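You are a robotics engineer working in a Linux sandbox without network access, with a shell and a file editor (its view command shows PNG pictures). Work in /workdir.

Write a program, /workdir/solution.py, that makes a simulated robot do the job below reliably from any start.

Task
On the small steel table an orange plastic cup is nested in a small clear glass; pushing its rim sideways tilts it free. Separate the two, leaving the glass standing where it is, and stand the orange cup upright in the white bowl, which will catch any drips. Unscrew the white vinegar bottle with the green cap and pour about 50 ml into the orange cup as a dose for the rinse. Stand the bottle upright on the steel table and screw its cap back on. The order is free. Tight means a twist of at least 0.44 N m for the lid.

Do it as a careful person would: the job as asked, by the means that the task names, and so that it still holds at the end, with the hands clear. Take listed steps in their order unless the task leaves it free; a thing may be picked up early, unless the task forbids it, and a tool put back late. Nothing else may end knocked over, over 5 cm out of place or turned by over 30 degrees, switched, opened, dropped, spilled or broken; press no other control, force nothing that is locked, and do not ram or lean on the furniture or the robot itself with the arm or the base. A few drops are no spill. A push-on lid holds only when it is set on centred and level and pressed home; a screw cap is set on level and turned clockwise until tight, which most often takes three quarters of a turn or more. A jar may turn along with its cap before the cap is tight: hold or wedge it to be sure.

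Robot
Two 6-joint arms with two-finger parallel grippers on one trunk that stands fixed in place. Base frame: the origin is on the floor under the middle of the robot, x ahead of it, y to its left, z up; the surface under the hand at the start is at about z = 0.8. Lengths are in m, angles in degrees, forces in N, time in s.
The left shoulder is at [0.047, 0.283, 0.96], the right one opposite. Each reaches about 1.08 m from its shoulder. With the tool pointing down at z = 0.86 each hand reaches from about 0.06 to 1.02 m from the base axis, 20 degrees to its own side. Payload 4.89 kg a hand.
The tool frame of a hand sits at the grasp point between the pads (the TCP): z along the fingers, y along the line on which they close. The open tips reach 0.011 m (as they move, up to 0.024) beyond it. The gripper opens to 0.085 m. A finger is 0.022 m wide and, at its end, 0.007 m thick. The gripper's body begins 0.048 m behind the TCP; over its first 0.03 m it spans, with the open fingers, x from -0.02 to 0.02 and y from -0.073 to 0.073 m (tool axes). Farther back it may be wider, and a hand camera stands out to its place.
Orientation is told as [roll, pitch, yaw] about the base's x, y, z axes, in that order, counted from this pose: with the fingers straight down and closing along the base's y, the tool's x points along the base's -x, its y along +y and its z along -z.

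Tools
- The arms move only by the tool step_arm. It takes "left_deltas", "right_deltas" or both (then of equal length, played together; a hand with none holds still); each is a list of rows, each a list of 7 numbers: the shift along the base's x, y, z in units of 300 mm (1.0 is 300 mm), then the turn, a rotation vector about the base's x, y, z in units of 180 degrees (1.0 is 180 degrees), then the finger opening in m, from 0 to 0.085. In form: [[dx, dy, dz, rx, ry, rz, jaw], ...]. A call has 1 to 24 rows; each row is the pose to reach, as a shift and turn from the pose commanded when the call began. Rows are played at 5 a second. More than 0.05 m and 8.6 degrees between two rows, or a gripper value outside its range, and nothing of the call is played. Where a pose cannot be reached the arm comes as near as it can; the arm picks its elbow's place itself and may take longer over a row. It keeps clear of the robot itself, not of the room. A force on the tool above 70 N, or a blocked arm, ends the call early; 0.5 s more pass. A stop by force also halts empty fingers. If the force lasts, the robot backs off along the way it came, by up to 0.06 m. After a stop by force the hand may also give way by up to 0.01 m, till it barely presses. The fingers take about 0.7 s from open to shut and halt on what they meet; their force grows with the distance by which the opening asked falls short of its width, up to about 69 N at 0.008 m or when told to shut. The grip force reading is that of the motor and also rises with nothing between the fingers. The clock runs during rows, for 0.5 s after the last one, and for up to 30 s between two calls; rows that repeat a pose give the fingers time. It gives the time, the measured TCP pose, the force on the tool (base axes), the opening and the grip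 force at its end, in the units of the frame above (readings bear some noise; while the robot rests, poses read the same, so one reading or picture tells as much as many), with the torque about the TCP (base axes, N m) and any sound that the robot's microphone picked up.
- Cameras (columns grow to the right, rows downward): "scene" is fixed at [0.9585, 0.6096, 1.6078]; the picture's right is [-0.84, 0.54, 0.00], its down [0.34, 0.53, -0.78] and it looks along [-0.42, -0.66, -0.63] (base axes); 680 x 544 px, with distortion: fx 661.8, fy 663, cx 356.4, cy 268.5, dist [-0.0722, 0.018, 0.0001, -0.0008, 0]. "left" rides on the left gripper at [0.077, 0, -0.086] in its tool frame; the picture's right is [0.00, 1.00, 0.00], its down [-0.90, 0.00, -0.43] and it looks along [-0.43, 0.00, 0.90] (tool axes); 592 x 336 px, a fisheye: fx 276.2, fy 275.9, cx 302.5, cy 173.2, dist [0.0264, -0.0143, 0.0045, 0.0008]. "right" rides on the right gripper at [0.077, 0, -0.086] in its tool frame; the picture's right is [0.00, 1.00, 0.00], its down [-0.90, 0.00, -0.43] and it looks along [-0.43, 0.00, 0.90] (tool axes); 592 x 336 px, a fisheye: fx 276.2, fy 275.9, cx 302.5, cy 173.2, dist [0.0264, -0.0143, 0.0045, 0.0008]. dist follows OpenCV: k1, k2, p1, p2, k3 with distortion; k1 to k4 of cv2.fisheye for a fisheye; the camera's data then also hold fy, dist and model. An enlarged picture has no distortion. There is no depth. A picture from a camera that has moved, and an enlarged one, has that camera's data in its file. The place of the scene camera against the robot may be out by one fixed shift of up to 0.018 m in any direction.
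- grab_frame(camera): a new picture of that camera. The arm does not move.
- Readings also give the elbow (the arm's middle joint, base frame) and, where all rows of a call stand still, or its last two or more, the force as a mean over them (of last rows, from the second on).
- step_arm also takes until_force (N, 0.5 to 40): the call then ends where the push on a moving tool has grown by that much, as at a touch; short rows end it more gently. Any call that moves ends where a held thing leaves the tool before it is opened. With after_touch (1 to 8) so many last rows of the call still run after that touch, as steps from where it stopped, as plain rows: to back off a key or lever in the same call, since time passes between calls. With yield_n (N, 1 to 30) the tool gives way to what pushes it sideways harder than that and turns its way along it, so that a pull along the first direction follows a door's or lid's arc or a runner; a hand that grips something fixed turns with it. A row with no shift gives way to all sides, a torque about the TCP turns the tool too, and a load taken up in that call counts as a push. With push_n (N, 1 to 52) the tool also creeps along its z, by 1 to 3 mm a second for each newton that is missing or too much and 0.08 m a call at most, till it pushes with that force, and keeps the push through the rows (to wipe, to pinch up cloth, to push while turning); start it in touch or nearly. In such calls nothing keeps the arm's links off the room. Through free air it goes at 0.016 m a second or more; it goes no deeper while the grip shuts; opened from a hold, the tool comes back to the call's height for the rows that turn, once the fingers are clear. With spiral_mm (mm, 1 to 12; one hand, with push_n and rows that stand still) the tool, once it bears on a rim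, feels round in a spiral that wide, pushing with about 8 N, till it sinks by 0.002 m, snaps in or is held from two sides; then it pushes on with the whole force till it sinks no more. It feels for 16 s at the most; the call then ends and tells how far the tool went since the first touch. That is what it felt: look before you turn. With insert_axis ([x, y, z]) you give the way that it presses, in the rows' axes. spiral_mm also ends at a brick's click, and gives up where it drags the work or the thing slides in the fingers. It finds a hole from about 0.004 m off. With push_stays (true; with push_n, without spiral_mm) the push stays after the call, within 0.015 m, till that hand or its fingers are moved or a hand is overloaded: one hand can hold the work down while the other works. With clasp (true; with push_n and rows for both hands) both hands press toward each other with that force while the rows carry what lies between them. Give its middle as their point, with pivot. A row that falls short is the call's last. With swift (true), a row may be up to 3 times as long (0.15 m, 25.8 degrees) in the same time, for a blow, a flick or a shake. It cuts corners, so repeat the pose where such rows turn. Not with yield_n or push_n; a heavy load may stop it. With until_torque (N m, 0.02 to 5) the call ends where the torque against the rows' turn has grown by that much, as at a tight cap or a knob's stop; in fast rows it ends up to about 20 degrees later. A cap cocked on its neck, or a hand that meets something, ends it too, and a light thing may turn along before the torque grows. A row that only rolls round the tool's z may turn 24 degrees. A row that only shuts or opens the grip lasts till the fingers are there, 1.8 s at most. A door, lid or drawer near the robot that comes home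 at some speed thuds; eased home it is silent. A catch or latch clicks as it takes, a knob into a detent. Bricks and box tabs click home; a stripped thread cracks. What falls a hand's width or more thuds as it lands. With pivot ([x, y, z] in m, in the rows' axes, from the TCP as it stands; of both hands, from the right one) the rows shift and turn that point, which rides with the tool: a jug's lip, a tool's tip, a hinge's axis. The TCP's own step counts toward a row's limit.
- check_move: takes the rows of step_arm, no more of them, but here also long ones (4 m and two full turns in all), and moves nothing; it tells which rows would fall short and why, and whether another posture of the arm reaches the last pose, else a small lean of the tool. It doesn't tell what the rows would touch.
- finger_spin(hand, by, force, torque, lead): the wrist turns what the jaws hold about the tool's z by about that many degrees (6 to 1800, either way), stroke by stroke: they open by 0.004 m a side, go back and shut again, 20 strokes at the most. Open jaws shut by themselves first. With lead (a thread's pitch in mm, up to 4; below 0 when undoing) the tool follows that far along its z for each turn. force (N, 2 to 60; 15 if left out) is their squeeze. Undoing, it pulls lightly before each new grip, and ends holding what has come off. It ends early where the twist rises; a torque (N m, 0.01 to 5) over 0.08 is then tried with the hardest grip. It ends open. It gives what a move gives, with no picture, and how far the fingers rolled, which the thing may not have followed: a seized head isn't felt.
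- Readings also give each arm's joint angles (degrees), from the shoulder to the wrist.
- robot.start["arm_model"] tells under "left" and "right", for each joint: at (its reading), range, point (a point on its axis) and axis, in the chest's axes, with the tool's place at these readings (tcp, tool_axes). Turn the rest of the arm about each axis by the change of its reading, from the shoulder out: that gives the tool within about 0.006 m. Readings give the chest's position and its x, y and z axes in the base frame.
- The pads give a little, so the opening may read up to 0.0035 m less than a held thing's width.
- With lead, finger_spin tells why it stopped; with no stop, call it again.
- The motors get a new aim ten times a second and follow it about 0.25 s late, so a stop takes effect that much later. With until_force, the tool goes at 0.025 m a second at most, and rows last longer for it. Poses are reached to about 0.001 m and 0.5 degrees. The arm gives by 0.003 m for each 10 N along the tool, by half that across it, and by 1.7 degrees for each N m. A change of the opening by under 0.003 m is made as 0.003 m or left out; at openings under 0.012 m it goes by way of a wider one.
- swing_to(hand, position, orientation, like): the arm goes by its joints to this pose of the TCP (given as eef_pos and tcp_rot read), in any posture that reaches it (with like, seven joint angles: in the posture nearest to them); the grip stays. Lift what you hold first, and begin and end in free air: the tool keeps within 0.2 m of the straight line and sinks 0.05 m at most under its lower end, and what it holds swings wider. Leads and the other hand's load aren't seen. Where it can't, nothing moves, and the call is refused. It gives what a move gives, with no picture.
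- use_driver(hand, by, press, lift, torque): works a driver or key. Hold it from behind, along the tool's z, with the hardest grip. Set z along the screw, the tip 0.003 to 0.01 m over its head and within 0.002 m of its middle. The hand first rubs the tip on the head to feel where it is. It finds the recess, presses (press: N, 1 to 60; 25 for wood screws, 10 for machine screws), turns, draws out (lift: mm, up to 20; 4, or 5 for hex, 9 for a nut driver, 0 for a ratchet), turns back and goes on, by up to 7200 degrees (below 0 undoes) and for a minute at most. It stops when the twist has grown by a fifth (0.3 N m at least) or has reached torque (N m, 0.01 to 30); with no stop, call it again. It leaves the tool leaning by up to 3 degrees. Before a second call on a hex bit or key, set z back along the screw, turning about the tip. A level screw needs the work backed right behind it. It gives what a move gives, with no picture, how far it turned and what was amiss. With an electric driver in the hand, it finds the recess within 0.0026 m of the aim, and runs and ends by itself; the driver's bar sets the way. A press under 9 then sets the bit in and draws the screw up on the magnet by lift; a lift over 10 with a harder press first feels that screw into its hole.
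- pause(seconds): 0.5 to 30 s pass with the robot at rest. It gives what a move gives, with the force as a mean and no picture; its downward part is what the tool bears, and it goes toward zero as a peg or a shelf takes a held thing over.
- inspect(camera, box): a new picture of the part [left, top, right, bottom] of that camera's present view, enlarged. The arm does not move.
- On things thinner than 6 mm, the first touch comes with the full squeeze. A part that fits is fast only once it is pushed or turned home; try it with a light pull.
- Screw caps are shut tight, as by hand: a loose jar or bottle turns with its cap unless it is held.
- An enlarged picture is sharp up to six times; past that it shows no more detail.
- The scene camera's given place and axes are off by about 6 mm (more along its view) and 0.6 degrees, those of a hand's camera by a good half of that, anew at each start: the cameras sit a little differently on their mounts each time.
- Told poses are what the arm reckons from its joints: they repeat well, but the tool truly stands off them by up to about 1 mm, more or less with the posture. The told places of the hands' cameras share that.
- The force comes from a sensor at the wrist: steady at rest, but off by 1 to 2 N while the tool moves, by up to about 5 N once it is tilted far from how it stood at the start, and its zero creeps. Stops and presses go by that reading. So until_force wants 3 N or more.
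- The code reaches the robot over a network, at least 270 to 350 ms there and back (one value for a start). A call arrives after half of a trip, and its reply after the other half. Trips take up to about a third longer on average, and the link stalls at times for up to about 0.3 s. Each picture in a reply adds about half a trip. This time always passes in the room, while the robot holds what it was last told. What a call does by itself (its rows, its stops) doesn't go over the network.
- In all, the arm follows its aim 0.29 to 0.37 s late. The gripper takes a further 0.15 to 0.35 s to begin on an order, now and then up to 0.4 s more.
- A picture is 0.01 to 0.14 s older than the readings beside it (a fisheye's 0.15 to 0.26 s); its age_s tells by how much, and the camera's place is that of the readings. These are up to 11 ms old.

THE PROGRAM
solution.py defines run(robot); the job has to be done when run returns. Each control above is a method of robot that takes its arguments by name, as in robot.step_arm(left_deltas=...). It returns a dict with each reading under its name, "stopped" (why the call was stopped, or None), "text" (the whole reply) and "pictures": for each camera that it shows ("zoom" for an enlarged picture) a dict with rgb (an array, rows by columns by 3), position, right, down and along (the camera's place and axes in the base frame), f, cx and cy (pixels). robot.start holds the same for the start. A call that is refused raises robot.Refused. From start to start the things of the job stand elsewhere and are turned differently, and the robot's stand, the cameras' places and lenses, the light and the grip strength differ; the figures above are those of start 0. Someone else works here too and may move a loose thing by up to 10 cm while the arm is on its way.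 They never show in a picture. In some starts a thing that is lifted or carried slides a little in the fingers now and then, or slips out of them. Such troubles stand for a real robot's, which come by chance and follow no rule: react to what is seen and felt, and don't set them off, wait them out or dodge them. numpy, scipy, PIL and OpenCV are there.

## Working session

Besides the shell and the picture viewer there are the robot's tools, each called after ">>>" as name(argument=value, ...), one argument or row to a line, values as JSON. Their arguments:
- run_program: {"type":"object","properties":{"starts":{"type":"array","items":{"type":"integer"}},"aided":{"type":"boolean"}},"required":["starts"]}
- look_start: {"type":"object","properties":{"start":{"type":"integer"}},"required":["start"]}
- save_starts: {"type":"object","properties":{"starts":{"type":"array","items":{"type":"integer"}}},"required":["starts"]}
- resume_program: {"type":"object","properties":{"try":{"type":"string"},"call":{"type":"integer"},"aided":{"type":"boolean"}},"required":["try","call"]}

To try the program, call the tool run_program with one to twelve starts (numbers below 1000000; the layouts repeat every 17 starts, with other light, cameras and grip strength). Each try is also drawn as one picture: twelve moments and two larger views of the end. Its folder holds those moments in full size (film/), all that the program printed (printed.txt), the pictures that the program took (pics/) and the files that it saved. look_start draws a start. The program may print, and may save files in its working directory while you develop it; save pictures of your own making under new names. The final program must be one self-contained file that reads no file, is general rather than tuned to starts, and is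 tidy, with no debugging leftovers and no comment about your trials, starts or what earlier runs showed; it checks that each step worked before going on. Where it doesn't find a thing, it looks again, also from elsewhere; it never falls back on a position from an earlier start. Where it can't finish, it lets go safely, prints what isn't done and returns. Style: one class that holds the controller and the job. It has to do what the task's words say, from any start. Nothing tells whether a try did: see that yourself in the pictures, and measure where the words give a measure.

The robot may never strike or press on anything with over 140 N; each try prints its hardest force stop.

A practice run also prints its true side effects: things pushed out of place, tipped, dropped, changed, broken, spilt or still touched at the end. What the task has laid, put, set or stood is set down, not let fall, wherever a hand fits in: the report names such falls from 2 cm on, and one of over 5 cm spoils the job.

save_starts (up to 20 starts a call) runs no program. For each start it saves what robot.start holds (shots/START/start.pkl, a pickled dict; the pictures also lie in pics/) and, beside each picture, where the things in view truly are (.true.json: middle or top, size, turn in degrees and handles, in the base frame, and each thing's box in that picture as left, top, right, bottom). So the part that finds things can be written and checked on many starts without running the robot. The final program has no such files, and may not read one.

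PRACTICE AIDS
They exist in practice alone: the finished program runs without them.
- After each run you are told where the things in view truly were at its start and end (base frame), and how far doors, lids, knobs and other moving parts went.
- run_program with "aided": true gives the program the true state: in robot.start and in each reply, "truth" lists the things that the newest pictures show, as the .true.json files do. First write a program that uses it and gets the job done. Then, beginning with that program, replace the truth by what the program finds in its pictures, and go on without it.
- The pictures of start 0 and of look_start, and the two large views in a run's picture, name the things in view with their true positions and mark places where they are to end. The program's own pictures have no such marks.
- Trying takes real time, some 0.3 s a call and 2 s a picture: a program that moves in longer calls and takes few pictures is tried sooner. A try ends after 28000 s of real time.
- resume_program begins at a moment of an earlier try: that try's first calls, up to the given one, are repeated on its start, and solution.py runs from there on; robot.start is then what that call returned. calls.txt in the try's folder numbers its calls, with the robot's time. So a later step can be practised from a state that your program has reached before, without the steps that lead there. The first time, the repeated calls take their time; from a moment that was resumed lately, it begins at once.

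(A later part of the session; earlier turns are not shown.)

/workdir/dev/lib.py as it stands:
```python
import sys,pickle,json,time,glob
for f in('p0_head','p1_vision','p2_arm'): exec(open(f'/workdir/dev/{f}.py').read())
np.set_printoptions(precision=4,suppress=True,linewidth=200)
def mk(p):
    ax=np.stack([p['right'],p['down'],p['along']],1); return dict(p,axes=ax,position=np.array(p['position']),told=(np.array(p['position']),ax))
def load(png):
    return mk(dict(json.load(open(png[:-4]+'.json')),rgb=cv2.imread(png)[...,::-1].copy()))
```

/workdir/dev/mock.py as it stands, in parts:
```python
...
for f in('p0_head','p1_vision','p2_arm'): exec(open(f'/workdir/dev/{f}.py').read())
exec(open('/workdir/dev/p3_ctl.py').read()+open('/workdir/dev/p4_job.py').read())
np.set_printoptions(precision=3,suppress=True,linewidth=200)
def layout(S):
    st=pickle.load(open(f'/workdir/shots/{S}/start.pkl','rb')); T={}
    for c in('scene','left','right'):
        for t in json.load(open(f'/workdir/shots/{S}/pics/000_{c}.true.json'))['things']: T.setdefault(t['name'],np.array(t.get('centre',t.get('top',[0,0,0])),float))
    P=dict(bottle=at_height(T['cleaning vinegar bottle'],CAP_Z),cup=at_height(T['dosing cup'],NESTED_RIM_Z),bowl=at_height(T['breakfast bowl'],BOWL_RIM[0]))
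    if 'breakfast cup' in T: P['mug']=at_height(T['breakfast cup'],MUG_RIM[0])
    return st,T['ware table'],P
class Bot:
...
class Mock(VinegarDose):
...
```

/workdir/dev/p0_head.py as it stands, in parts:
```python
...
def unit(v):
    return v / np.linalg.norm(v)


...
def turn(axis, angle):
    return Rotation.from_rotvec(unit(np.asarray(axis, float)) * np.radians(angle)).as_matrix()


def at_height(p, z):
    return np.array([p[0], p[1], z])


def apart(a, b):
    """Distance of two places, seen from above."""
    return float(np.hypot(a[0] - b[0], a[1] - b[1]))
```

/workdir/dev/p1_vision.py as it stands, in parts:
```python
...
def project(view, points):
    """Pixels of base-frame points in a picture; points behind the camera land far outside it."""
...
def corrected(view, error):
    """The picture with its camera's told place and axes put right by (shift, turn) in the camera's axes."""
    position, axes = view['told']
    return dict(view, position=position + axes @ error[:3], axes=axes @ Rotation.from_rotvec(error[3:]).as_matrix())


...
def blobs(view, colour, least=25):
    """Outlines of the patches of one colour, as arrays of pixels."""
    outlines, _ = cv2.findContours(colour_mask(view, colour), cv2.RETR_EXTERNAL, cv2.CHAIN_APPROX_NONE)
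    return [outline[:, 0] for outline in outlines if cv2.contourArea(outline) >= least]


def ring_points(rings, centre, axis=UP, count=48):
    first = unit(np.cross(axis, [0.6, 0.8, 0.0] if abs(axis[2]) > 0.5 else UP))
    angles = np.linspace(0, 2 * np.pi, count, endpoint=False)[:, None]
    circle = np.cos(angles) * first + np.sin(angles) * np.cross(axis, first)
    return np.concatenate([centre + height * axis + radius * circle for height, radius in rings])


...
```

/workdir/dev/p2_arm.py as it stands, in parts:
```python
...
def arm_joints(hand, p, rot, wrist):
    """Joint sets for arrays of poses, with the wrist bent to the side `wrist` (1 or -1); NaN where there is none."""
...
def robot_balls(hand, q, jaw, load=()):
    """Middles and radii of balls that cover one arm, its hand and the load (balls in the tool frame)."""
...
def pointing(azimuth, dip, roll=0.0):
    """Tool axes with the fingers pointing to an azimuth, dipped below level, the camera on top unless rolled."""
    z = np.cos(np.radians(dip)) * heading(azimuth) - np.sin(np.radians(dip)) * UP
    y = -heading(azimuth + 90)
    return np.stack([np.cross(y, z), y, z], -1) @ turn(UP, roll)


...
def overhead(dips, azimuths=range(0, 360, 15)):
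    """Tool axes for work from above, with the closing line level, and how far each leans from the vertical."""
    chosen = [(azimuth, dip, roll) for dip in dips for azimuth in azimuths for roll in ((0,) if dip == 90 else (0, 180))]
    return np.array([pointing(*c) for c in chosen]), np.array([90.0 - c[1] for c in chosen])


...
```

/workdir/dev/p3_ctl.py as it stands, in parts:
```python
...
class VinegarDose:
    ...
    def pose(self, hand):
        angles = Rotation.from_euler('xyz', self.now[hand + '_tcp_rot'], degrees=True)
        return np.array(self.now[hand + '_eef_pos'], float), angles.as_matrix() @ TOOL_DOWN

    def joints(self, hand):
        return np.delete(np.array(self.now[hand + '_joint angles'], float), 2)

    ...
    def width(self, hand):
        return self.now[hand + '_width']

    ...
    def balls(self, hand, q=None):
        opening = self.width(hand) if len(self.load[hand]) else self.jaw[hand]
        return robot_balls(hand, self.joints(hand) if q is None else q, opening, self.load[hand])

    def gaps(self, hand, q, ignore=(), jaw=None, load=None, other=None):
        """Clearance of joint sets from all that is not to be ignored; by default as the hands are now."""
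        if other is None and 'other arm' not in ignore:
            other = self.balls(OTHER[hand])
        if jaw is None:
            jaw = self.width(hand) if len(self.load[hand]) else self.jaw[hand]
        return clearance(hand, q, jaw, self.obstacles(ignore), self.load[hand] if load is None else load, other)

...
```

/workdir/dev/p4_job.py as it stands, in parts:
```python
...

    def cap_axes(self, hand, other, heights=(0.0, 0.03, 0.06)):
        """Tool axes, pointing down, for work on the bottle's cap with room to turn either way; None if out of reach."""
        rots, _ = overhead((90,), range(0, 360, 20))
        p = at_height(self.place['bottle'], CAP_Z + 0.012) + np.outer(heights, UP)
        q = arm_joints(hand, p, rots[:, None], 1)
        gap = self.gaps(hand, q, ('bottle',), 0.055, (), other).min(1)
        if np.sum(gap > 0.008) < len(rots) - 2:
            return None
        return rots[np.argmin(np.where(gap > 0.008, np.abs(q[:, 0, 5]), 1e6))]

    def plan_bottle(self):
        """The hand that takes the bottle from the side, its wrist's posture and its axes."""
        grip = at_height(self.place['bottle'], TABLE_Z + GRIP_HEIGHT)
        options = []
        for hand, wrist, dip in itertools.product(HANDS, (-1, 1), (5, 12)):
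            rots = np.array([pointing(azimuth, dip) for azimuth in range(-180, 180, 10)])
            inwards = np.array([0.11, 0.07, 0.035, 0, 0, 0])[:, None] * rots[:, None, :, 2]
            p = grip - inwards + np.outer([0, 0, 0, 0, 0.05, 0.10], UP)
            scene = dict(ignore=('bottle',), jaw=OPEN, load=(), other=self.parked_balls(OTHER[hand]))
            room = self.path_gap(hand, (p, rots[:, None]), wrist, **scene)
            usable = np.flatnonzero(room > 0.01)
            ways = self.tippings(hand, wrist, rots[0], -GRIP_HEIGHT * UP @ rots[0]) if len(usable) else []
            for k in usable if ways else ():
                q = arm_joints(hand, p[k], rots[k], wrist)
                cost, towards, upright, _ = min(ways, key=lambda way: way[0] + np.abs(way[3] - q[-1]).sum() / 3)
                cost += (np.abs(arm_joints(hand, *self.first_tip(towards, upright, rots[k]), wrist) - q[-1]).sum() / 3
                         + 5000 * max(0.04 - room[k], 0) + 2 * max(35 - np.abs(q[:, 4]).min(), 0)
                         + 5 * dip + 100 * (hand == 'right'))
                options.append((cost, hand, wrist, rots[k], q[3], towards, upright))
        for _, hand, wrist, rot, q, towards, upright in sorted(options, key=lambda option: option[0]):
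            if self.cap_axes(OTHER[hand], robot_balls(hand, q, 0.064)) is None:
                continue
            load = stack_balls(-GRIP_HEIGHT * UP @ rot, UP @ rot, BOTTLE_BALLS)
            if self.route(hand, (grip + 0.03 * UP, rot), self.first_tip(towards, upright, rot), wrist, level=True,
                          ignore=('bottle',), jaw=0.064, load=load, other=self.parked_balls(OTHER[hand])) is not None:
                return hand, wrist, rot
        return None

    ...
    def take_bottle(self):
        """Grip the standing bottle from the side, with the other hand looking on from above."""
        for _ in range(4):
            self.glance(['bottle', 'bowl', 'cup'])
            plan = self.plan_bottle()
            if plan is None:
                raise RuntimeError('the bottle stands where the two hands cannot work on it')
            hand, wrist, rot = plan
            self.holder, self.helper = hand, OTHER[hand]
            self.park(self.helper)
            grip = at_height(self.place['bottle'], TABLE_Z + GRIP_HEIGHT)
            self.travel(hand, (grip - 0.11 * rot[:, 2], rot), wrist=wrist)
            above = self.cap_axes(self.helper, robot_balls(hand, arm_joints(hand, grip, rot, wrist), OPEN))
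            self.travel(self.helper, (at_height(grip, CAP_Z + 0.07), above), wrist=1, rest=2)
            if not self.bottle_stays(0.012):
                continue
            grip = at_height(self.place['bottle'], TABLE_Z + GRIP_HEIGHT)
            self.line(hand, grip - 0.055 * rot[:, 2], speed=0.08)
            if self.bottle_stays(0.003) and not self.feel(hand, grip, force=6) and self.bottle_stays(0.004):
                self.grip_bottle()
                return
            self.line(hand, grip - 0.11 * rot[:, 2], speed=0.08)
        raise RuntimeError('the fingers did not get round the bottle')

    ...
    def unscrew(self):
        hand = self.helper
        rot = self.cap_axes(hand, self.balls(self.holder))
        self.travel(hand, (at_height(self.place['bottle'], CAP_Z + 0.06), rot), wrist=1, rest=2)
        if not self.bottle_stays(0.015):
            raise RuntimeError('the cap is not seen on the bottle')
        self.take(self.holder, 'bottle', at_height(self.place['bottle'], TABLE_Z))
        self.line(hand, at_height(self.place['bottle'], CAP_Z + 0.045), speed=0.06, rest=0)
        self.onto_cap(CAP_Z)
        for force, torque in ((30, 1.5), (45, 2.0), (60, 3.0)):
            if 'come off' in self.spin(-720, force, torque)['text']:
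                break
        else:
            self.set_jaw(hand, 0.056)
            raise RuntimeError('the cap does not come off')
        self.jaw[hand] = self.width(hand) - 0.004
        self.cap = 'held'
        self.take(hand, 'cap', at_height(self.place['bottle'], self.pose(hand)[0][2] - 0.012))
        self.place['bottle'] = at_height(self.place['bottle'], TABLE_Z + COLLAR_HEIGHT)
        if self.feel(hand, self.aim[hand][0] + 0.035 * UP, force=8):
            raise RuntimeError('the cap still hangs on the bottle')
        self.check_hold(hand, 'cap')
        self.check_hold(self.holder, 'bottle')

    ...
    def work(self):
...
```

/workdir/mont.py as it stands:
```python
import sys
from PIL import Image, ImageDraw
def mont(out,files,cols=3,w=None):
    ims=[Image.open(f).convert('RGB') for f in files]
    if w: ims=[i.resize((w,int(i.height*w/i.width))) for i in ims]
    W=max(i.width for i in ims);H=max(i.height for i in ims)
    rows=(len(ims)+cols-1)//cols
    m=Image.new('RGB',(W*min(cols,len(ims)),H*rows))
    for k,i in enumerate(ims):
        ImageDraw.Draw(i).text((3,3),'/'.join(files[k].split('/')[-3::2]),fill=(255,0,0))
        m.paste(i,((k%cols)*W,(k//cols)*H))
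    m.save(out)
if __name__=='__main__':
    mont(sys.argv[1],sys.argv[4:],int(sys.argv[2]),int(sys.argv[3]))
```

```bash
cd /workdir; cat > dev/t.py <<'EOF'
exec(open('dev/mock.py').read().split("if __name__")[0])
st,tab,P=layout(0); m=Mock(Bot(st),tab,P); m.table=tab; m.place=dict(P)
for az in(-60,-30,10):
  for w in(-1,1):
    q=arm_joints('left',at_height(P['bottle'],0.91),pointing(az,5),w); other=robot_balls('left',q,0.064)
    rots,_=overhead((90,),range(0,360,20)); p=at_height(P['bottle'],CAP_Z+0.012)+np.outer((0,0.03,0.06),UP)
    q2=arm_joints('right',p,rots[:,None],1); print(az,w,q,'\n',m.gaps('right',q2,('bottle',),0.055,(),other).min(1))
EOF
python3 dev/t.py
```

```text
-60 -1 [  6.017  27.827 113.454  42.819 -36.316  -6.836] 
 [ 0.03  -1.     0.023  0.03   0.04   0.052  0.064  0.052  0.04   0.03   0.023  0.023  0.03   0.04   0.052  0.055  0.052  0.04 ]
-60 1 [  6.017  52.82  116.069 250.427  36.316 173.164] 
 [ 0.03  -1.     0.023  0.03   0.04   0.052  0.064  0.052  0.04   0.03   0.023  0.023  0.03   0.04   0.052  0.055  0.052  0.04 ]
-30 -1 [ 20.794  24.35  119.49   48.776 -80.83   -0.809] 
 [ 0.046 -1.     0.026  0.022  0.026  0.035  0.046  0.058  0.058  0.046  0.035  0.026  0.022  0.026  0.035  0.046  0.055  0.055]
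-30 1 [ 20.794  52.294 119.991 257.22   80.83  179.191] 
 [ 0.046 -1.     0.026  0.022  0.026  0.035  0.046  0.058  0.058  0.046  0.035  0.026  0.022  0.026  0.035  0.046  0.055  0.055]
10 -1 [  40.516   34.691  100.745   37.602 -140.252    6.039] 
 [ 0.042 -1.     0.034  0.029  0.026  0.022  0.026  0.031  0.03   0.042  0.047  0.034  0.029  0.026  0.022  0.026  0.035  0.039]
10 1 [  40.516   55.803  103.558  241.527  140.252 -173.961] 
 [ 0.055 -1.     0.046  0.035  0.026  0.022  0.026  0.035  0.046  0.058  0.058  0.046  0.035  0.026  0.022  0.026  0.035  0.046]
```

```bash
cd /workdir; python3 - <<'EOF'
s=open('dev/p4_job.py').read()
s=s.replace('''    def cap_axes(self, hand, other, heights=(0.0, 0.03, 0.06)):
        """Tool axes, pointing down, for work on the bottle's cap with room to turn either way; None if out of reach."""
        rots, _ = overhead((90,), range(0, 360, 20))
        p = at_height(self.place['bottle'], CAP_Z + 0.012) + np.outer(heights, UP)
        q = arm_joints(hand, p, rots[:, None], 1)
        gap = self.gaps(hand, q, ('bottle',), 0.055, (), other).min(1)
        if np.sum(gap > 0.008) < len(rots) - 2:
            return None
        return rots[np.argmin(np.where(gap > 0.008, np.abs(q[:, 0, 5]), 1e6))]
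''','''    def cap_axes(self, hand, holding):
        """Tool axes, pointing down, for work on the cap while the other arm has the joint set holding.

        Also gives the least clearance as the hand turns about the cap.
        """
        rots, _ = overhead((90,), range(0, 360, 20))
        p = at_height(self.place['bottle'], CAP_Z + 0.012) + np.outer([0, 0.03, 0.06], UP)
        q = arm_joints(hand, p, rots[:, None], 1)
        roll = np.nan_to_num(np.abs(q[:, 0, 5]))
        gap = self.gaps(hand, q[roll < 160], ('bottle',), 0.056, (), robot_balls(OTHER[hand], holding, 0.064))
        return rots[roll.argmin()], gap.min()
''')
s=s.replace("if self.cap_axes(OTHER[hand], robot_balls(hand, q, 0.064)) is None:","if self.cap_axes(OTHER[hand], q)[1] < 0.012:")
s=s.replace("above = self.cap_axes(self.helper, robot_balls(hand, arm_joints(hand, grip, rot, wrist), OPEN))","above, _ = self.cap_axes(self.helper, arm_joints(hand, grip, rot, wrist))")
s=s.replace("rot = self.cap_axes(hand, self.balls(self.holder))","rot, _ = self.cap_axes(hand, self.joints(self.holder))")
open('dev/p4_job.py','w').write(s)
EOF
export OMP_NUM_THREADS=1; python3 dev/mock.py $(seq 0 16)
```

```text
0 None  B [0.593 0.033] W [0.426 0.132] C [0.74 0.16] ok | cup:l lean 0 bot:l w-1 az 10 dip 5 (1.8s) to 75 az 5 | t 309 calls 145 cpu 4
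1 None  B [0.316 0.163] W [0.582 0.14 ] C [0.74  0.211] ok | cup:l lean 0 bot:l w1 az -150 dip 5 (1.7s) to 315 az -115 | t 299 calls 141 cpu 3
2 None  B [ 0.362 -0.109] W [ 0.592 -0.169] C [0.74  0.002] ok | cup:l lean 0 bot:l w-1 az -40 dip 5 (1.3s) to 270 az -20 | t 304 calls 145 cpu 3
3 None  B [0.438 0.035] W [0.569 0.072] C [ 0.79 -0.08] ok | cup:r lean 0 bot:l w-1 az -10 dip 5 (1.8s) to 60 az -10 | t 302 calls 145 cpu 4
4 None  B [0.281 0.167] W [ 0.453 -0.075] C [0.656 0.07 ] ok | cup:l lean 0 bot:l w1 az -140 dip 5 (0.9s) to 285 az -145 | t 297 calls 141 cpu 3
5 None  B [ 0.373 -0.097] W [0.727 0.081] C [ 0.79  -0.105] ok | cup:r lean 0 bot:l w-1 az -30 dip 5 (0.9s) to 60 az -10 | t 303 calls 146 cpu 2
6 None  B [0.477 0.018] W [0.433 0.203] C [0.739 0.07 ] ok | cup:r lean 0 bot:l w1 az -140 dip 5 (1.2s) to 270 az -160 | t 305 calls 145 cpu 3
7 None  B [ 0.496 -0.111] W [0.669 0.105] C [ 0.74  -0.045] ok | cup:r lean 0 bot:l w-1 az -30 dip 5 (1.1s) to 60 az -10 | t 300 calls 145 cpu 2
8 None  B [ 0.435 -0.047] W [ 0.579 -0.105] C [ 0.754 -0.03 ] ok | cup:r lean 0 bot:l w-1 az -50 dip 5 (1.3s) to 255 az -35 | t 295 calls 144 cpu 3
9 None  B [ 0.533 -0.152] W [0.422 0.065] C [ 0.761 -0.03 ] ok | cup:r lean 0 bot:l w-1 az -10 dip 5 (2.2s) to 60 az -10 | t 301 calls 145 cpu 4
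10 None  B [0.473 0.13 ] W [0.624 0.015] C [0.79  0.151] ok | cup:l lean 0 bot:l w1 az -150 dip 5 (1.4s) to 300 az -130 | t 294 calls 140 cpu 3
11 None  B [0.583 0.119] W [0.414 0.079] C [ 0.78 -0.03] ok | cup:r lean 0 bot:l w1 az -130 dip 5 (1.9s) to 255 az -175 | t 301 calls 142 cpu 4
12 None  B [0.49  0.187] W [0.487 0.04 ] C [0.79  0.064] ok | cup:r lean 0 bot:l w1 az -140 dip 5 (2.1s) to 285 az -145 | t 295 calls 140 cpu 4
13 None  B [0.557 0.101] W [ 0.459 -0.031] C [ 0.79  -0.065] ok | cup:r lean 0 bot:l w1 az -140 dip 5 (1.6s) to 270 az -160 | t 294 calls 141 cpu 4
14 None  B [0.448 0.207] W [0.601 0.055] C [0.74  0.104] ok | cup:r lean 0 bot:l w1 az -150 dip 5 (1.6s) to 300 az -130 | t 297 calls 141 cpu 4
15 None  B [0.485 0.24 ] W [ 0.586 -0.022] C [0.79 0.19] ok | cup:l lean 0 bot:l w1 az -150 dip 5 (1.5s) to 300 az -130 | t 299 calls 141 cpu 3
16 None  B [0.373 0.116] W [ 0.458 -0.025] C [0.676 0.02 ] ok | cup:r lean 0 bot:l w1 az -160 dip 5 (1.9s) to 285 az -145 | t 291 calls 141 cpu 4
```

```bash
cd /workdir; cat > dev/p9_log.py <<'EOF'


# ---- dev logging
import time as _time, traceback as _tb
np.set_printoptions(precision=4, suppress=True, linewidth=220)
_N = dict(bottle='cleaning vinegar bottle', cup='dosing cup', bowl='breakfast bowl', mug='breakfast cup', cap='lid', glass='small glass')
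class Logged(VinegarDose):
    def __init__(s, robot):
        s.truth = {}; s.n = 0; s.depth = 0; s.upd(robot.start); super().__init__(robot)
    def upd(s, r):
        for t in r.get('truth', []):
            if t['name'] == 'lid' and t['centre'][2] > 1.05 and t['size'][0] > 0.04 or t['name'] == 'lid' and abs(t['size'][0] - 0.036) > 0.002: continue
            old = s.truth.get(t['name'])
            if old is not None and 'centre' in t and t['name'] in (_N['bowl'], _N['glass'], _N['mug']) and apart(old['centre'], t['centre']) > 0.003:
                s.say('!! moved', t['name'], old['centre'], t['centre'])
            s.truth[t['name']] = t; t['n'] = s.n
    def say(s, *a): print(f"[{s.n} {getattr(s,'now',{}).get('time',0):.0f}]" + ' ' * s.depth, *a, flush=True)
    def call(s, control, **k):
        r = super().call(control, **k); s.n += 1; s.upd(r)
        if r.get('stopped') or r.get('heard'): s.say('  stop:', str(r.get('stopped'))[:150], '| heard:', r.get('heard'))
        if control in ('finger_spin', 'check_move') or 'spiral_mm' in k: s.say('  ', control, r['text'][:330].replace('\n', ' ; '), '| rolled', r.get('fingers rolled'))
        return r
    def tr(s, name):
        t = s.truth.get(_N[name])
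        return None if t is None or t['n'] < s.n - 1 else t
    def sight(s, view, name, within=None):
        f = super().sight(view, name, within)
        if s.n:
            t = s.truth.get(_N[name])
            s.say('  see', name, view['camera'], within, 'none' if f is None else f"{f['place']} sc {f['score']:.2f} dz {1000*(f['free'][2]-f['place'][2]):.1f}" + ('' if t is None else f" err {np.round((f['place']-t['centre'])[:2]*1000,1)}"))
        return f
    def check_hold(s, hand, name):
        r = super().check_hold(hand, name); o, a = s.held[name]; p, R = s.pose(hand); t = s.tr(name)
        c = p + R @ (o + dict(cup=-0.035, bottle=0.104, cap=0)[name] * a)
        s.say('  hold', name, r, f'w {s.width(hand):.4f}', np.round(o * 1000, 1), np.round(a, 3), f'tilt {np.degrees(np.arccos((R@a)[2])):.1f}',
              '' if t is None else f"err {np.round((c-t['centre'])*1000,1)} true tilt {t['tilt']}")
        return r
    def fit_camera(s, camera, sightings, known=None):
        r = super().fit_camera(camera, sightings, known); s.say('  camera', camera, np.round(s.error[camera] * 1000, 1), f'miss {r*1000:.2f}'); return r
    def gauge(s):
        r = super().gauge(); s.say(f"  tilt {s.tilt:.1f} ml {r[0]:.1f} fz {s.now[s.holder+'_contact_force'][2]}"); return r
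def _wrap(name):
    def f(s, *a, **k):
        s.say(name, *[x for x in a if isinstance(x, str)]); s.depth += 1
        try: return getattr(super(Logged, s), name)(*a, **k)
        except Exception as e: s.say('raised', repr(e)[:160]); raise
        finally: s.depth -= 1
    setattr(Logged, name, f)
for _n in 'get_bearings calibrate locate survey stand_cup reach_cup free_cup take_bottle unscrew bring_bottle pour return_bottle seat_cap line_up_cap tighten leave_bottle flip_wrist recover give_up fetch_cap move_bottle'.split():
    if hasattr(VinegarDose, _n): _wrap(_n)
def run(robot):
    job = Logged(robot)
    try: job.work()
    except Exception: _tb.print_exc(); print(_tb.format_exc()[-600:])
    print('END', job.to_do, f'poured {job.poured:.1f} t {job.now["time"]:.0f} calls {job.n} cpu {_time.process_time():.0f}')
EOF
cat > build.sh <<'EOF'
#!/bin/bash
cd /workdir; cat dev/p0_head.py dev/p1_vision.py dev/p2_arm.py dev/p3_ctl.py dev/p4_job.py "$@" > solution.py; python3 -c "import ast;ast.parse(open('solution.py').read())"; wc -l solution.py
EOF
chmod +x build.sh; ./build.sh dev/p9_log.py
```

```text
1462 solution.py
```

>>> run_program(
  starts=[0],
  aided=true,
)

```text
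start 0: the program ran to its end; ended at 99 s after 53 calls; force stops 0; side effects: dosing cup is still touched; picture: runs/009_start0/film.png
truly, at the start (base frame, m): dosing cup middle [0.74, 0.16, 0.843], turned 90.0 degrees; breakfast bowl middle [0.426, 0.132, 0.827], turned -150.0 degrees; cleaning vinegar bottle middle [0.593, 0.033, 0.904], turned 105.0 degrees; ware table top [0.6, 0.03, 0.8], turned 90.0 degrees; lid middle [0.593, 0.033, 1.0], turned 105.0 degrees; stud press lever middle [0.599, -0.38, 1.089], turned to -0.0 degrees (shut 0.0, open 19.0); press ram middle [0.64, -0.38, 0.991], slid to -0.0 (shut 0.0, open 0.042); small glass middle [0.74, 0.16, 0.825], turned 90.0 degrees; apron strap middle [0.498, -0.375, 0.862], its own corners [[0.536, -0.509, 0.861], [0.544, -0.249, 0.861], [0.473, -0.243, 0.861], [0.464, -0.501, 0.862]], 100% lying open
truly, at the end (base frame, m): dosing cup middle [0.481, 0.072, 0.92], turned 75.0 degrees; breakfast bowl middle [0.426, 0.132, 0.827], turned -150.0 degrees; cleaning vinegar bottle middle [0.593, 0.033, 0.904], turned 105.0 degrees; ware table top [0.6, 0.03, 0.8], turned 90.0 degrees; lid middle [0.593, 0.033, 1.0], turned 105.0 degrees; small glass middle [0.74, 0.16, 0.825], turned 90.0 degrees; stud press lever middle [0.599, -0.38, 1.089], turned to -0.0 degrees (shut 0.0, open 19.0); breakfast cup middle [0.86, 0.095, 0.838], turned 90.0 degrees; press ram middle [0.64, -0.38, 0.991], slid to -0.0 (shut 0.0, open 0.042); apron strap middle [0.498, -0.375, 0.862], its own corners [[0.536, -0.509, 0.861], [0.544, -0.249, 0.861], [0.473, -0.243, 0.861], [0.464, -0.501, 0.862]], 100% lying open
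truly, parts that move: stud press lever turns from 0 (shut) to 19 (open) degrees: -0 at the start, -0 to -0 on the way, -0 at the end; press ram slides from 0 (shut) to 42 (open) mm: -0 at the start, -0 to -0 on the way, -0 at the end
sc 0.75 dz 0.0 err [ 0.6 -0.3]
[40 78]     see cup left 0.008 [0.7401 0.1601 0.878 ] sc 0.69 dz 0.0 err [0.1 0.1]
[40 78]  free_cup left
[42 81]     hold cup True w 0.0612 [ 1.1  0.  -0.2] [ 0.116 -0.    -0.993] tilt 6.6 err [ 3.4 -1.5 -1.7] true tilt 0
[46 88]     hold cup True w 0.0612 [ 0.5  0.4 -1.5] [ 0.026 -0.    -1.   ] tilt 1.5 err [ 1.7 -0.3 -0.5] true tilt 0
[47 88]    see bowl scene None none
[47 88]    see bottle scene None [0.5909 0.0342 1.    ] sc 0.67 dz -15.7 err [-2.1  1.2]
[49 94]    hold cup True w 0.0612 [ 0.3  0.1 -0.8] [ 0.051 -0.    -0.999] tilt 1.3 err [ 1.7 -1.  -1.6] true tilt 2
[50 94]    see bowl left 0.006 none
[50 94]    see bowl left None [0.483 0.071 0.853] sc 0.78 dz 0.0 err [ 57. -61.]
[52 98]    hold cup True w 0.0612 [ 1.  0. -0.] [ 0.107 -0.    -0.994] tilt 3.4 err [ 2.9 -2.1 -1.8] true tilt 3
[53 98]    see bowl left 0.006 none
[53 98]    see bowl left None [0.539 0.011 0.853] sc 0.83 dz 0.0 err [ 113. -121.]
[53 98]  raised RuntimeError('there is no clear way for the left arm')
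Traceback (most recent call last):
  File "solution.py", line 1460, in run
    try: job.work()
         ~~~~~~~~^^
  File "solution.py", line 1392, in work
    self.stand_cup()
    ~~~~~~~~~~~~~~^^
  File "solution.py", line 1452, in f
    try: return getattr(super(Logged, s), name)(*a, **k)
                ~~~~~~~~~~~~~~~~~~~~~~~~~~~~~~~^^^^^^^^^
  File "solution.py", line 1033, in stand_cup
    self.travel(hand, self.placing('cup', over, rot), level=True, speed=0.12, rest=2)
    ~~~~~~~~~~~^^^^^^^^^^^^^^^^^^^^^^^^^^^^^^^^^^^^^^^^^^^^^^^^^^^^^^^^^^^^^^^^^^^^^^
  File "solution.py", line 696, in travel
    raise RuntimeError(f'there is no clear way for the {hand} arm')
RuntimeError: there is no clear way for the left arm
.py", line 1392, in work
    self.stand_cup()
    ~~~~~~~~~~~~~~^^
  File "solution.py", line 1452, in f
    try: return getattr(super(Logged, s), name)(*a, **k)
                ~~~~~~~~~~~~~~~~~~~~~~~~~~~~~~~^^^^^^^^^
  File "solution.py", line 1033, in stand_cup
    self.travel(hand, self.placing('cup', over, rot), level=True, speed=0.12, rest=2)
    ~~~~~~~~~~~^^^^^^^^^^^^^^^^^^^^^^^^^^^^^^^^^^^^^^^^^^^^^^^^^^^^^^^^^^^^^^^^^^^^^^
  File "solution.py", line 696, in travel
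    raise RuntimeError(f'there is no clear way for the {hand} arm')
RuntimeError: there is no clear way for the left arm

END ['stand the orange cup in the bowl', 'pour the dose', 'stand the bottle up and screw its cap tight'] poured 0.0 t 98 calls 53 cpu 6
```

```bash
cd /workdir; head -50 runs/009_start0/printed.txt | cut -c1-170; ls runs/009_start0/pics | grep png | tr '\n' ' '; python3 mont.py m.png 4 450 $(ls runs/009_start0/pics/*.png | tail -12)
```

```text
[0 0] get_bearings
[1 3]  survey left
[5 9]     see bottle left None [0.5903 0.0347 1.    ] sc 0.35 dz -30.0 err [-2.7  1.7]
[5 9]     see bottle left None [0.5906 0.0337 1.    ] sc 0.40 dz -6.4 err [-2.4  0.7]
[5 9]     see cup left None [0.742 0.164 0.878] sc 0.66 dz 0.0 err [2. 4.]
[5 9]     see cup left None [0.738 0.162 0.878] sc 0.94 dz 0.0 err [-2.  2.]
[5 9]     see bowl left None none
[5 9]     see bowl left None none
[5 9]     see mug left None none
[5 9]     see mug left None [0.856 0.08  0.875] sc 0.78 dz 0.0 err [ -4. -15.]
[5 9]  survey left
[11 19]     see bowl left None none
[11 19]     see bowl left None none
[11 19]     see bowl left None none
[11 19]    see bottle scene 0.06 [0.6048 0.0211 1.    ] sc 0.99 dz 3.5 err [ 11.8 -11.9]
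[11 19]    see cup scene 0.06 [0.7528 0.1529 0.878 ] sc 0.69 dz 0.0 err [12.8 -7.1]
[11 19]    see bowl scene 0.06 [0.4357 0.1223 0.853 ] sc 0.72 dz 0.0 err [ 9.7 -9.7]
[11 19]    see mug scene 0.06 [0.8758 0.0739 0.875 ] sc 0.76 dz 0.0 err [ 15.8 -21.1]
[11 19]    camera scene [11.2  1.9 11.  -0.6  8.5  6.4] miss 2.07
[11 19]  calibrate left
[11 19]   locate left bottle
[13 23]      see bottle left None [0.5904 0.0341 1.    ] sc 0.58 dz -12.3 err [-2.6  1.1]
[15 26]     see bottle left 0.02 [0.592 0.034 1.   ] sc 0.95 dz 3.6 err [-1.  1.]
[17 29]     see bottle left 0.02 [0.5931 0.0358 1.    ] sc 0.96 dz 4.1 err [0.1 2.8]
[19 32]     see bottle left 0.02 [0.5937 0.0344 1.    ] sc 0.93 dz 4.6 err [0.7 1.4]
[21 37]     see bottle left 0.02 [0.5946 0.0329 1.    ] sc 0.94 dz 4.2 err [ 1.6 -0.1]
[21 37]     camera left [-0.3  1.2  2.8 -0.6 -2.2 -3.2] miss 0.19
[21 37]     see bottle left 0.03 [0.5933 0.0333 1.    ] sc 0.97 dz 2.2 err [0.3 0.3]
[23 44]  calibrate right
[23 44]   locate right bottle
[25 48]      see bottle right None [0.592  0.0346 1.    ] sc 0.99 dz -0.9 err [-1.   1.6]
[27 51]     see bottle right 0.02 [0.5926 0.0352 1.    ] sc 0.95 dz 3.5 err [-0.4  2.2]
[29 54]     see bottle right 0.02 [0.5937 0.0351 1.    ] sc 0.96 dz 4.0 err [0.7 2.1]
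[31 58]     see bottle right 0.02 [0.5952 0.0328 1.    ] sc 0.95 dz 3.5 err [ 2.2 -0.2]
[33 62]     see bottle right 0.02 [0.5934 0.0298 1.    ] sc 0.95 dz 3.6 err [ 0.4 -3.2]
[33 62]     camera right [-1.9 -1.2  1.5  1.  -1.8 -1.1] miss 0.09
[33 62]     see bottle right 0.03 [0.5926 0.0324 1.    ] sc 0.98 dz 1.6 err [-0.4 -0.6]
[33 62] stand_cup
[33 62]  reach_cup
[36 72]     see cup left None [0.741 0.161 0.878] sc 0.90 dz 0.0 err [1. 1.]
[38 74]     see cup left 0.008 [0.7406 0.1597 0.878 ] sc 0.75 dz 0.0 err [ 0.6 -0.3]
[40 78]     see cup left 0.008 [0.7401 0.1601 0.878 ] sc 0.69 dz 0.0 err [0.1 0.1]
[40 78]  free_cup left
[42 81]     hold cup True w 0.0612 [ 1.1  0.  -0.2] [ 0.116 -0.    -0.993] tilt 6.6 err [ 3.4 -1.5 -1.7] true tilt 0
[46 88]     hold cup True w 0.0612 [ 0.5  0.4 -1.5] [ 0.026 -0.    -1.   ] tilt 1.5 err [ 1.7 -0.3 -0.5] true tilt 0
[47 88]    see bowl scene None none
[47 88]    see bottle scene None [0.5909 0.0342 1.    ] sc 0.67 dz -15.7 err [-2.1  1.2]
[49 94]    hold cup True w 0.0612 [ 0.3  0.1 -0.8] [ 0.051 -0.    -0.999] tilt 1.3 err [ 1.7 -1.  -1.6] true tilt 2
[50 94]    see bowl left 0.006 none
[50 94]    see bowl left None [0.483 0.071 0.853] sc 0.78 dz 0.0 err [ 57. -61.]
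000_left.png 000_right.png 000_scene.png 004_left.png 006_left.png 009_left.png 011_left.png 014_left.png 016_left.png 019_zoom.png 021_zoom.png 024_zoom.png 026_zoom.png 032_right.png 034_zoom.png 037_zoom.png 039_zoom.png 042_zoom.png 046_left.png 049_left.png 051_left.png 054_zoom.png 059_zoom.png 060_scene.png 062_zoom.png 063_left.png 066_zoom.png 067_left.png 
```

View /workdir/m.png

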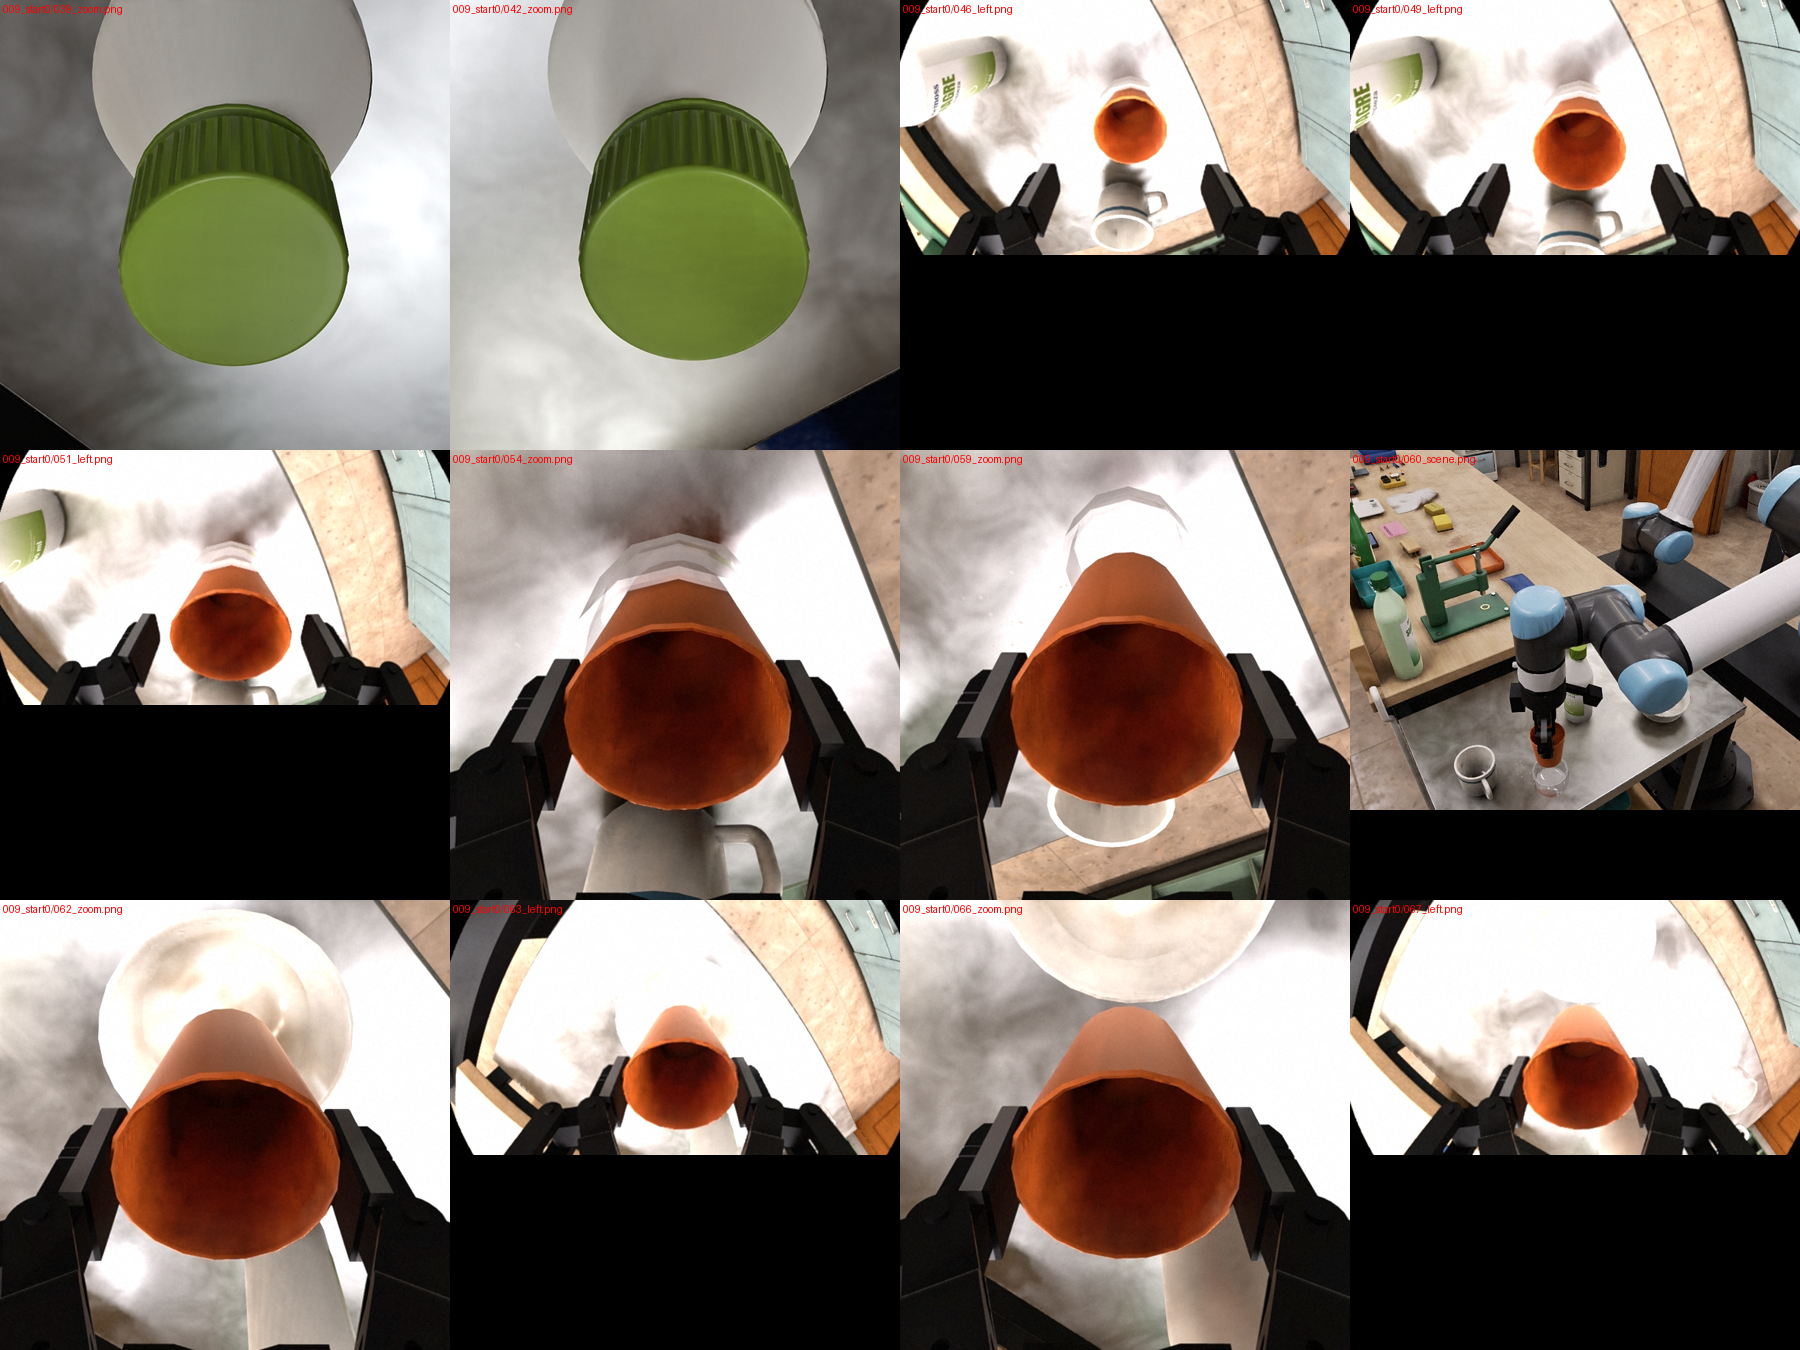

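```bash
cd /workdir; cat > dev/t.py <<'EOF'
exec(open('dev/lib.py').read())
R='runs/009_start0/pics/'
sets={'l':['019','021','024','026'],'r':['034','037','039','042']}
data=[]
angles=np.linspace(0,2*np.pi,120,endpoint=False); normals=np.stack([np.cos(angles),np.sin(angles)])
for i,(c,fs) in enumerate(sets.items()):
    for f in fs:
        v=load(R+f+'_zoom.png'); o=max(blobs(v,'green'),key=len); data.append((i,v,(o@normals).max(0)+0.5))
def res(x):
    rings=((0.011,x[14]*1e-3),(x[15]*1e-3,x[16]*1e-3),(-0.011,x[17]*1e-3),(x[18]*1e-3,x[19]*1e-3))
    out=[x[:12]/np.tile([3,3,3,6,6,6],2)*1.0,(x[12:14]-[593,33])/0.4*2]
    for i,v,sup in data:
        m=corrected(v,x[6*i:6*i+6]*1e-3); px=0.13/v['f']
        out.append((sup-(project(m,ring_points(rings,np.array([x[12]*1e-3,x[13]*1e-3,1.0]),count=96))@normals).max(0))*px*1000/0.3)
    return np.concatenate(out)
x0=np.r_[np.zeros(12),593,33,17.2,9,17.9,18,-15.8,17.3]
r=least_squares(res,x0,loss='soft_l1'); print(r.x.round(2), np.std(r.fun[14:])*0.3)
print(res(r.x)[14:].reshape(8,120)[:,::6].round(1)*0.3)
# cup in hand
err=r.x[:6]*1e-3
for f in('059','062','066'):
    v=corrected(load(R+f+'_zoom.png'),err); o=max(blobs(v,'orange'),key=len); print(f,v['position'])
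EOF
python3 dev/t.py; sed -n 55,66p runs/009_start0/calls.txt | cut -c1-250
```

```text
[  2.28   3.68   3.79  13.86 -19.48   3.52  -2.74  -2.21   1.49  -5.82   4.99  -4.82 592.84  32.85  17.67  10.28  17.92  17.98 -15.09  17.92] 0.22600091564280286
[[ 0.18  0.24  0.3   0.27  0.21  0.09  0.06 -0.06 -0.18 -0.39 -0.6  -0.18 -0.27 -0.3  -0.36 -0.36 -0.27 -0.21 -0.12 -0.06]
 [ 0.06  0.12  0.12  0.09  0.06  0.03  0.    0.06  0.   -0.   -0.06  0.    0.03  0.03  0.09  0.03 -0.06  0.    0.03  0.06]
 [ 0.09  0.12  0.09  0.03  0.03 -0.03 -0.   -0.03 -0.09 -0.18 -0.3   0.12  0.09  0.12  0.15  0.18  0.18  0.09  0.06 -0.09]
 [-0.42 -0.45 -0.39 -0.39 -0.27 -0.18 -0.03  0.09  0.18  0.21  0.21  0.63  0.57  0.51  0.39  0.18  0.06 -0.09 -0.3  -0.45]
 [-0.    0.   -0.09 -0.15 -0.24 -0.39 -0.42 -0.36 -0.3  -0.21 -0.06  0.03  0.12  0.27  0.33  0.39  0.36  0.3   0.27  0.18]
 [-0.09 -0.    0.   -0.   -0.03 -0.09 -0.03  0.09  0.09  0.   -0.09 -0.    0.03  0.    0.03 -0.03  0.09  0.   -0.   -0.03]
 [-0.36 -0.33 -0.24 -0.15 -0.09 -0.03  0.12  0.21  0.27  0.27  0.27  0.18  0.12  0.12  0.   -0.12 -0.06 -0.15 -0.18 -0.21]
 [ 0.21  0.33  0.36  0.42  0.42  0.33  0.24  0.12  0.03 -0.15 -0.24 -0.36 -0.45 -0.39 -0.39 -0.39 -0.27 -0.18 -0.06  0.09]]
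059 [0.6791 0.1977 1.0445]
062 [0.3767 0.1837 1.0392]
066 [0.4365 0.12   1.041 ]
```

```bash
cd /workdir; python3 - <<'EOF'
s=open('dev/t.py').read()
s=s.replace("r=least_squares(res,x0,loss='soft_l1')","x0[:12]=[-0.3,1.2,2.8,-0.6,-2.2,-3.2,-1.9,-1.2,1.5,1.,-1.8,-1.1]; print(np.std(res(x0)[14:])*0.3); r=least_squares(res,x0,method='lm')").replace("*px*1000/0.3)","*px*1000/0.3/4)").replace("np.std(r.fun[14:])*0.3","np.std(r.fun[14:])*1.2").replace(".round(1)*0.3",".round(2)*1.2")
s=s.replace("px=0.13/v['f']","px=np.linalg.norm(v['position']-[0.593,0.033,1])/v['f']")
open('dev/t.py','w').write(s)
EOF
python3 dev/t.py; head -c 600 runs/009_start0/calls.txt; cat runs/009_start0/pics/019_zoom.json
```

```text
0.1056420472620545
[  0.14   1.97   3.14   2.82  -5.94  -6.1   -1.73  -1.62   1.32  -2.47  -1.11  -0.11 592.88  32.9   17.78   9.84  17.99  17.97 -15.01  17.92] 0.28118955026403686
[[ 0.204  0.288  0.324  0.348  0.312  0.18   0.132 -0.036 -0.216 -0.396 -0.552 -0.288 -0.396 -0.408 -0.432 -0.42  -0.288 -0.192 -0.036  0.06 ]
 [ 0.048  0.096  0.072  0.06   0.024  0.012  0.     0.06  -0.024 -0.024 -0.168 -0.072 -0.06  -0.084 -0.036 -0.12  -0.036  0.06   0.096  0.096]
 [ 0.12   0.12   0.096  0.06   0.084  0.036  0.048  0.    -0.072 -0.12  -0.192  0.072  0.06   0.12   0.18   0.228  0.252  0.168  0.168  0.036]
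 [-0.456 -0.552 -0.528 -0.468 -0.3   -0.18  -0.024  0.096  0.216  0.3    0.384  0.66   0.624  0.588  0.468  0.228  0.132 -0.048 -0.252 -0.396]
 [ 0.012 -0.    -0.168 -0.216 -0.348 -0.492 -0.528 -0.504 -0.444 -0.312 -0.132  0.096  0.192  0.372  0.432  0.492  0.468  0.372  0.348  0.18 ]
 [-0.108 -0.     0.    -0.012 -0.024 -0.132 -0.012  0.12   0.072  0.012 -0.132  0.012  0.06   0.036  0.084  0.012  0.048 -0.012  0.048  0.024]
 [-0.468 -0.456 -0.372 -0.24  -0.108 -0.048  0.156  0.276  0.336  0.348  0.348  0.312  0.228  0.168  0.024 -0.156 -0.108 -0.252 -0.276 -0.336]
 [ 0.276  0.384  0.456  0.528  0.552  0.468  0.336  0.18  -0.    -0.192 -0.336 -0.408 -0.564 -0.504 -0.54  -0.552 -0.408 -0.264 -0.144  0.072]]
059 [0.6765 0.1968 1.0443]
062 [0.3739 0.1834 1.0391]
066 [0.4337 0.1198 1.041 ]
1 3.2 s step_arm
2 5.9 s step_arm
3 6.2 s grab_frame
4 9.3 s step_arm
5 9.7 s grab_frame
6 12.7 s step_arm
7 13.0 s grab_frame
8 15.9 s step_arm
9 16.2 s grab_frame
10 19.4 s step_arm
11 19.7 s grab_frame
12 23.3 s step_arm
13 23.6 s grab_frame
14 25.9 s step_arm
15 26.2 s inspect
16 29.1 s step_arm
17 29.5 s inspect
18 32.4 s step_arm
19 32.8 s inspect
20 36.7 s step_arm
21 37.0 s inspect
22 42.2 s step_arm
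23 44.2 s step_arm
24 48.4 s step_arm
25 48.7 s grab_frame
26 50.9 s step_arm
27 51.2 s inspect
28 54.2 s step_arm
29 54.5 s inspect
30 57.5 s step_arm
31 57.8 s inspect
32 61.7 s step_arm{"position": [0.514, 0.0476, 1.1364], "right": [0.1715, 0.9852, 0.003], "down": [0.8878, -0.1559, 0.4331], "along": [0.4271, -0.0716, -0.9013], "f": 1231.7, "cx": 305.5, "cy": 208.2, "age_s": 0.207}
```

```bash
cd /workdir; python3 - <<'EOF'
s=open('dev/t.py').read()
s=s.replace("(x[12:14]-[593,33])/0.4*2]","(x[12:14]-[593,33])/10]").replace("np.array([x[12]*1e-3,x[13]*1e-3,1.0])","np.array([(x[12]+i*x[20])*1e-3,(x[13]+i*x[21])*1e-3,1.0])").replace("-15.8,17.3]","-15.8,17.3,0,0]")
s=s[:s.index('# cup in hand')]+'''
# cup in hand: fit rim / foot radius with the rim at tool z=-0.003
err=r.x[:6]*1e-3
for f in('059','062','066'):
    v=corrected(load(R+f+'_zoom.png'),err); o=max(blobs(v,'orange'),key=len); sup=(o@normals).max(0)+0.5
    pos,ax=v['told']
    def rs(x):
        c=np.array([x[0],x[1],0.963 if f=='059' else 0.963])
        return (sup-(project(v,ring_points(((0,x[2]),(-0.07,x[3])),np.array([x[0],x[1],pos[2]-0.086+0.003]),turn(np.cross(ax[:,0],UP),0.0)@turn(ax[:,0],x[4]*100)@UP,count=96))@normals).max(0))*0.12/v['f']*1000
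    c0=pos+0.077*unit(at_height(ax[:,2],0)); q=least_squares(rs,[c0[0],c0[1],0.031,0.024,0],method='lm'); print(f,q.x[:2]-c0[:2],q.x[2:],np.std(q.fun))
'''
open('dev/t.py','w').write(s)
EOF
python3 dev/t.py
```

```text
0.1056420472620545
[ -0.17   1.36   2.81   0.12  -2.92  -5.32  -1.82  -1.37   1.06  -0.65  -2.49  -2.18 593.18  33.25  17.8    9.82  18.02  18.01 -15.22  17.93  -0.67  -0.82] 0.07617604389109944
[[-0.06  -0.072 -0.096 -0.072 -0.084 -0.144 -0.096 -0.156 -0.18  -0.192 -0.216  0.036 -0.012  0.    -0.048 -0.072 -0.036 -0.048  0.012  0.   ]
 [-0.012  0.024 -0.    -0.024 -0.048 -0.048 -0.048  0.036 -0.012 -0.012 -0.168 -0.072 -0.06  -0.084 -0.024 -0.12   0.     0.06   0.06   0.06 ]
 [-0.072  0.012  0.06   0.096  0.192  0.204  0.252  0.24   0.168  0.132  0.     0.132  0.048  0.024  0.012  0.024  0.012 -0.06  -0.036 -0.108]
 [-0.012 -0.048 -0.048 -0.048  0.    -0.012 -0.    -0.036 -0.06  -0.072 -0.072  0.168  0.132  0.156  0.12   0.024  0.084  0.06   0.012  0.   ]
 [-0.108  0.048  0.036  0.12   0.084 -0.012 -0.036 -0.048 -0.072 -0.072 -0.072  0.06  -0.012  0.012 -0.036 -0.048 -0.084 -0.132 -0.06  -0.084]
 [-0.06   0.048  0.06   0.048  0.036 -0.084  0.     0.12   0.048  0.012 -0.144 -0.     0.048  0.024  0.072  0.012 -0.012 -0.036  0.036  0.06 ]
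 [-0.108 -0.12  -0.108 -0.072 -0.06  -0.096  0.012  0.048  0.048  0.024 -0.012  0.108  0.036  0.048 -0.036 -0.108  0.012 -0.036 -0.012 -0.036]
 [ 0.072  0.048 -0.012 -0.012  0.024 -0.024 -0.048 -0.048 -0.072 -0.084 -0.072  0.024 -0.036  0.06   0.024 -0.048  0.012  0.012 -0.012  0.024]]
059 [-0.0001  0.0006] [0.0314 0.0219 0.0185] 0.6434155484219649
062 [-0.0054  0.0047] [ 0.0298  0.0112 -0.0191] 0.9179897013346683
066 [-0.0084  0.0077] [ 0.0292  0.0171 -0.0536] 1.3308670977858426
```

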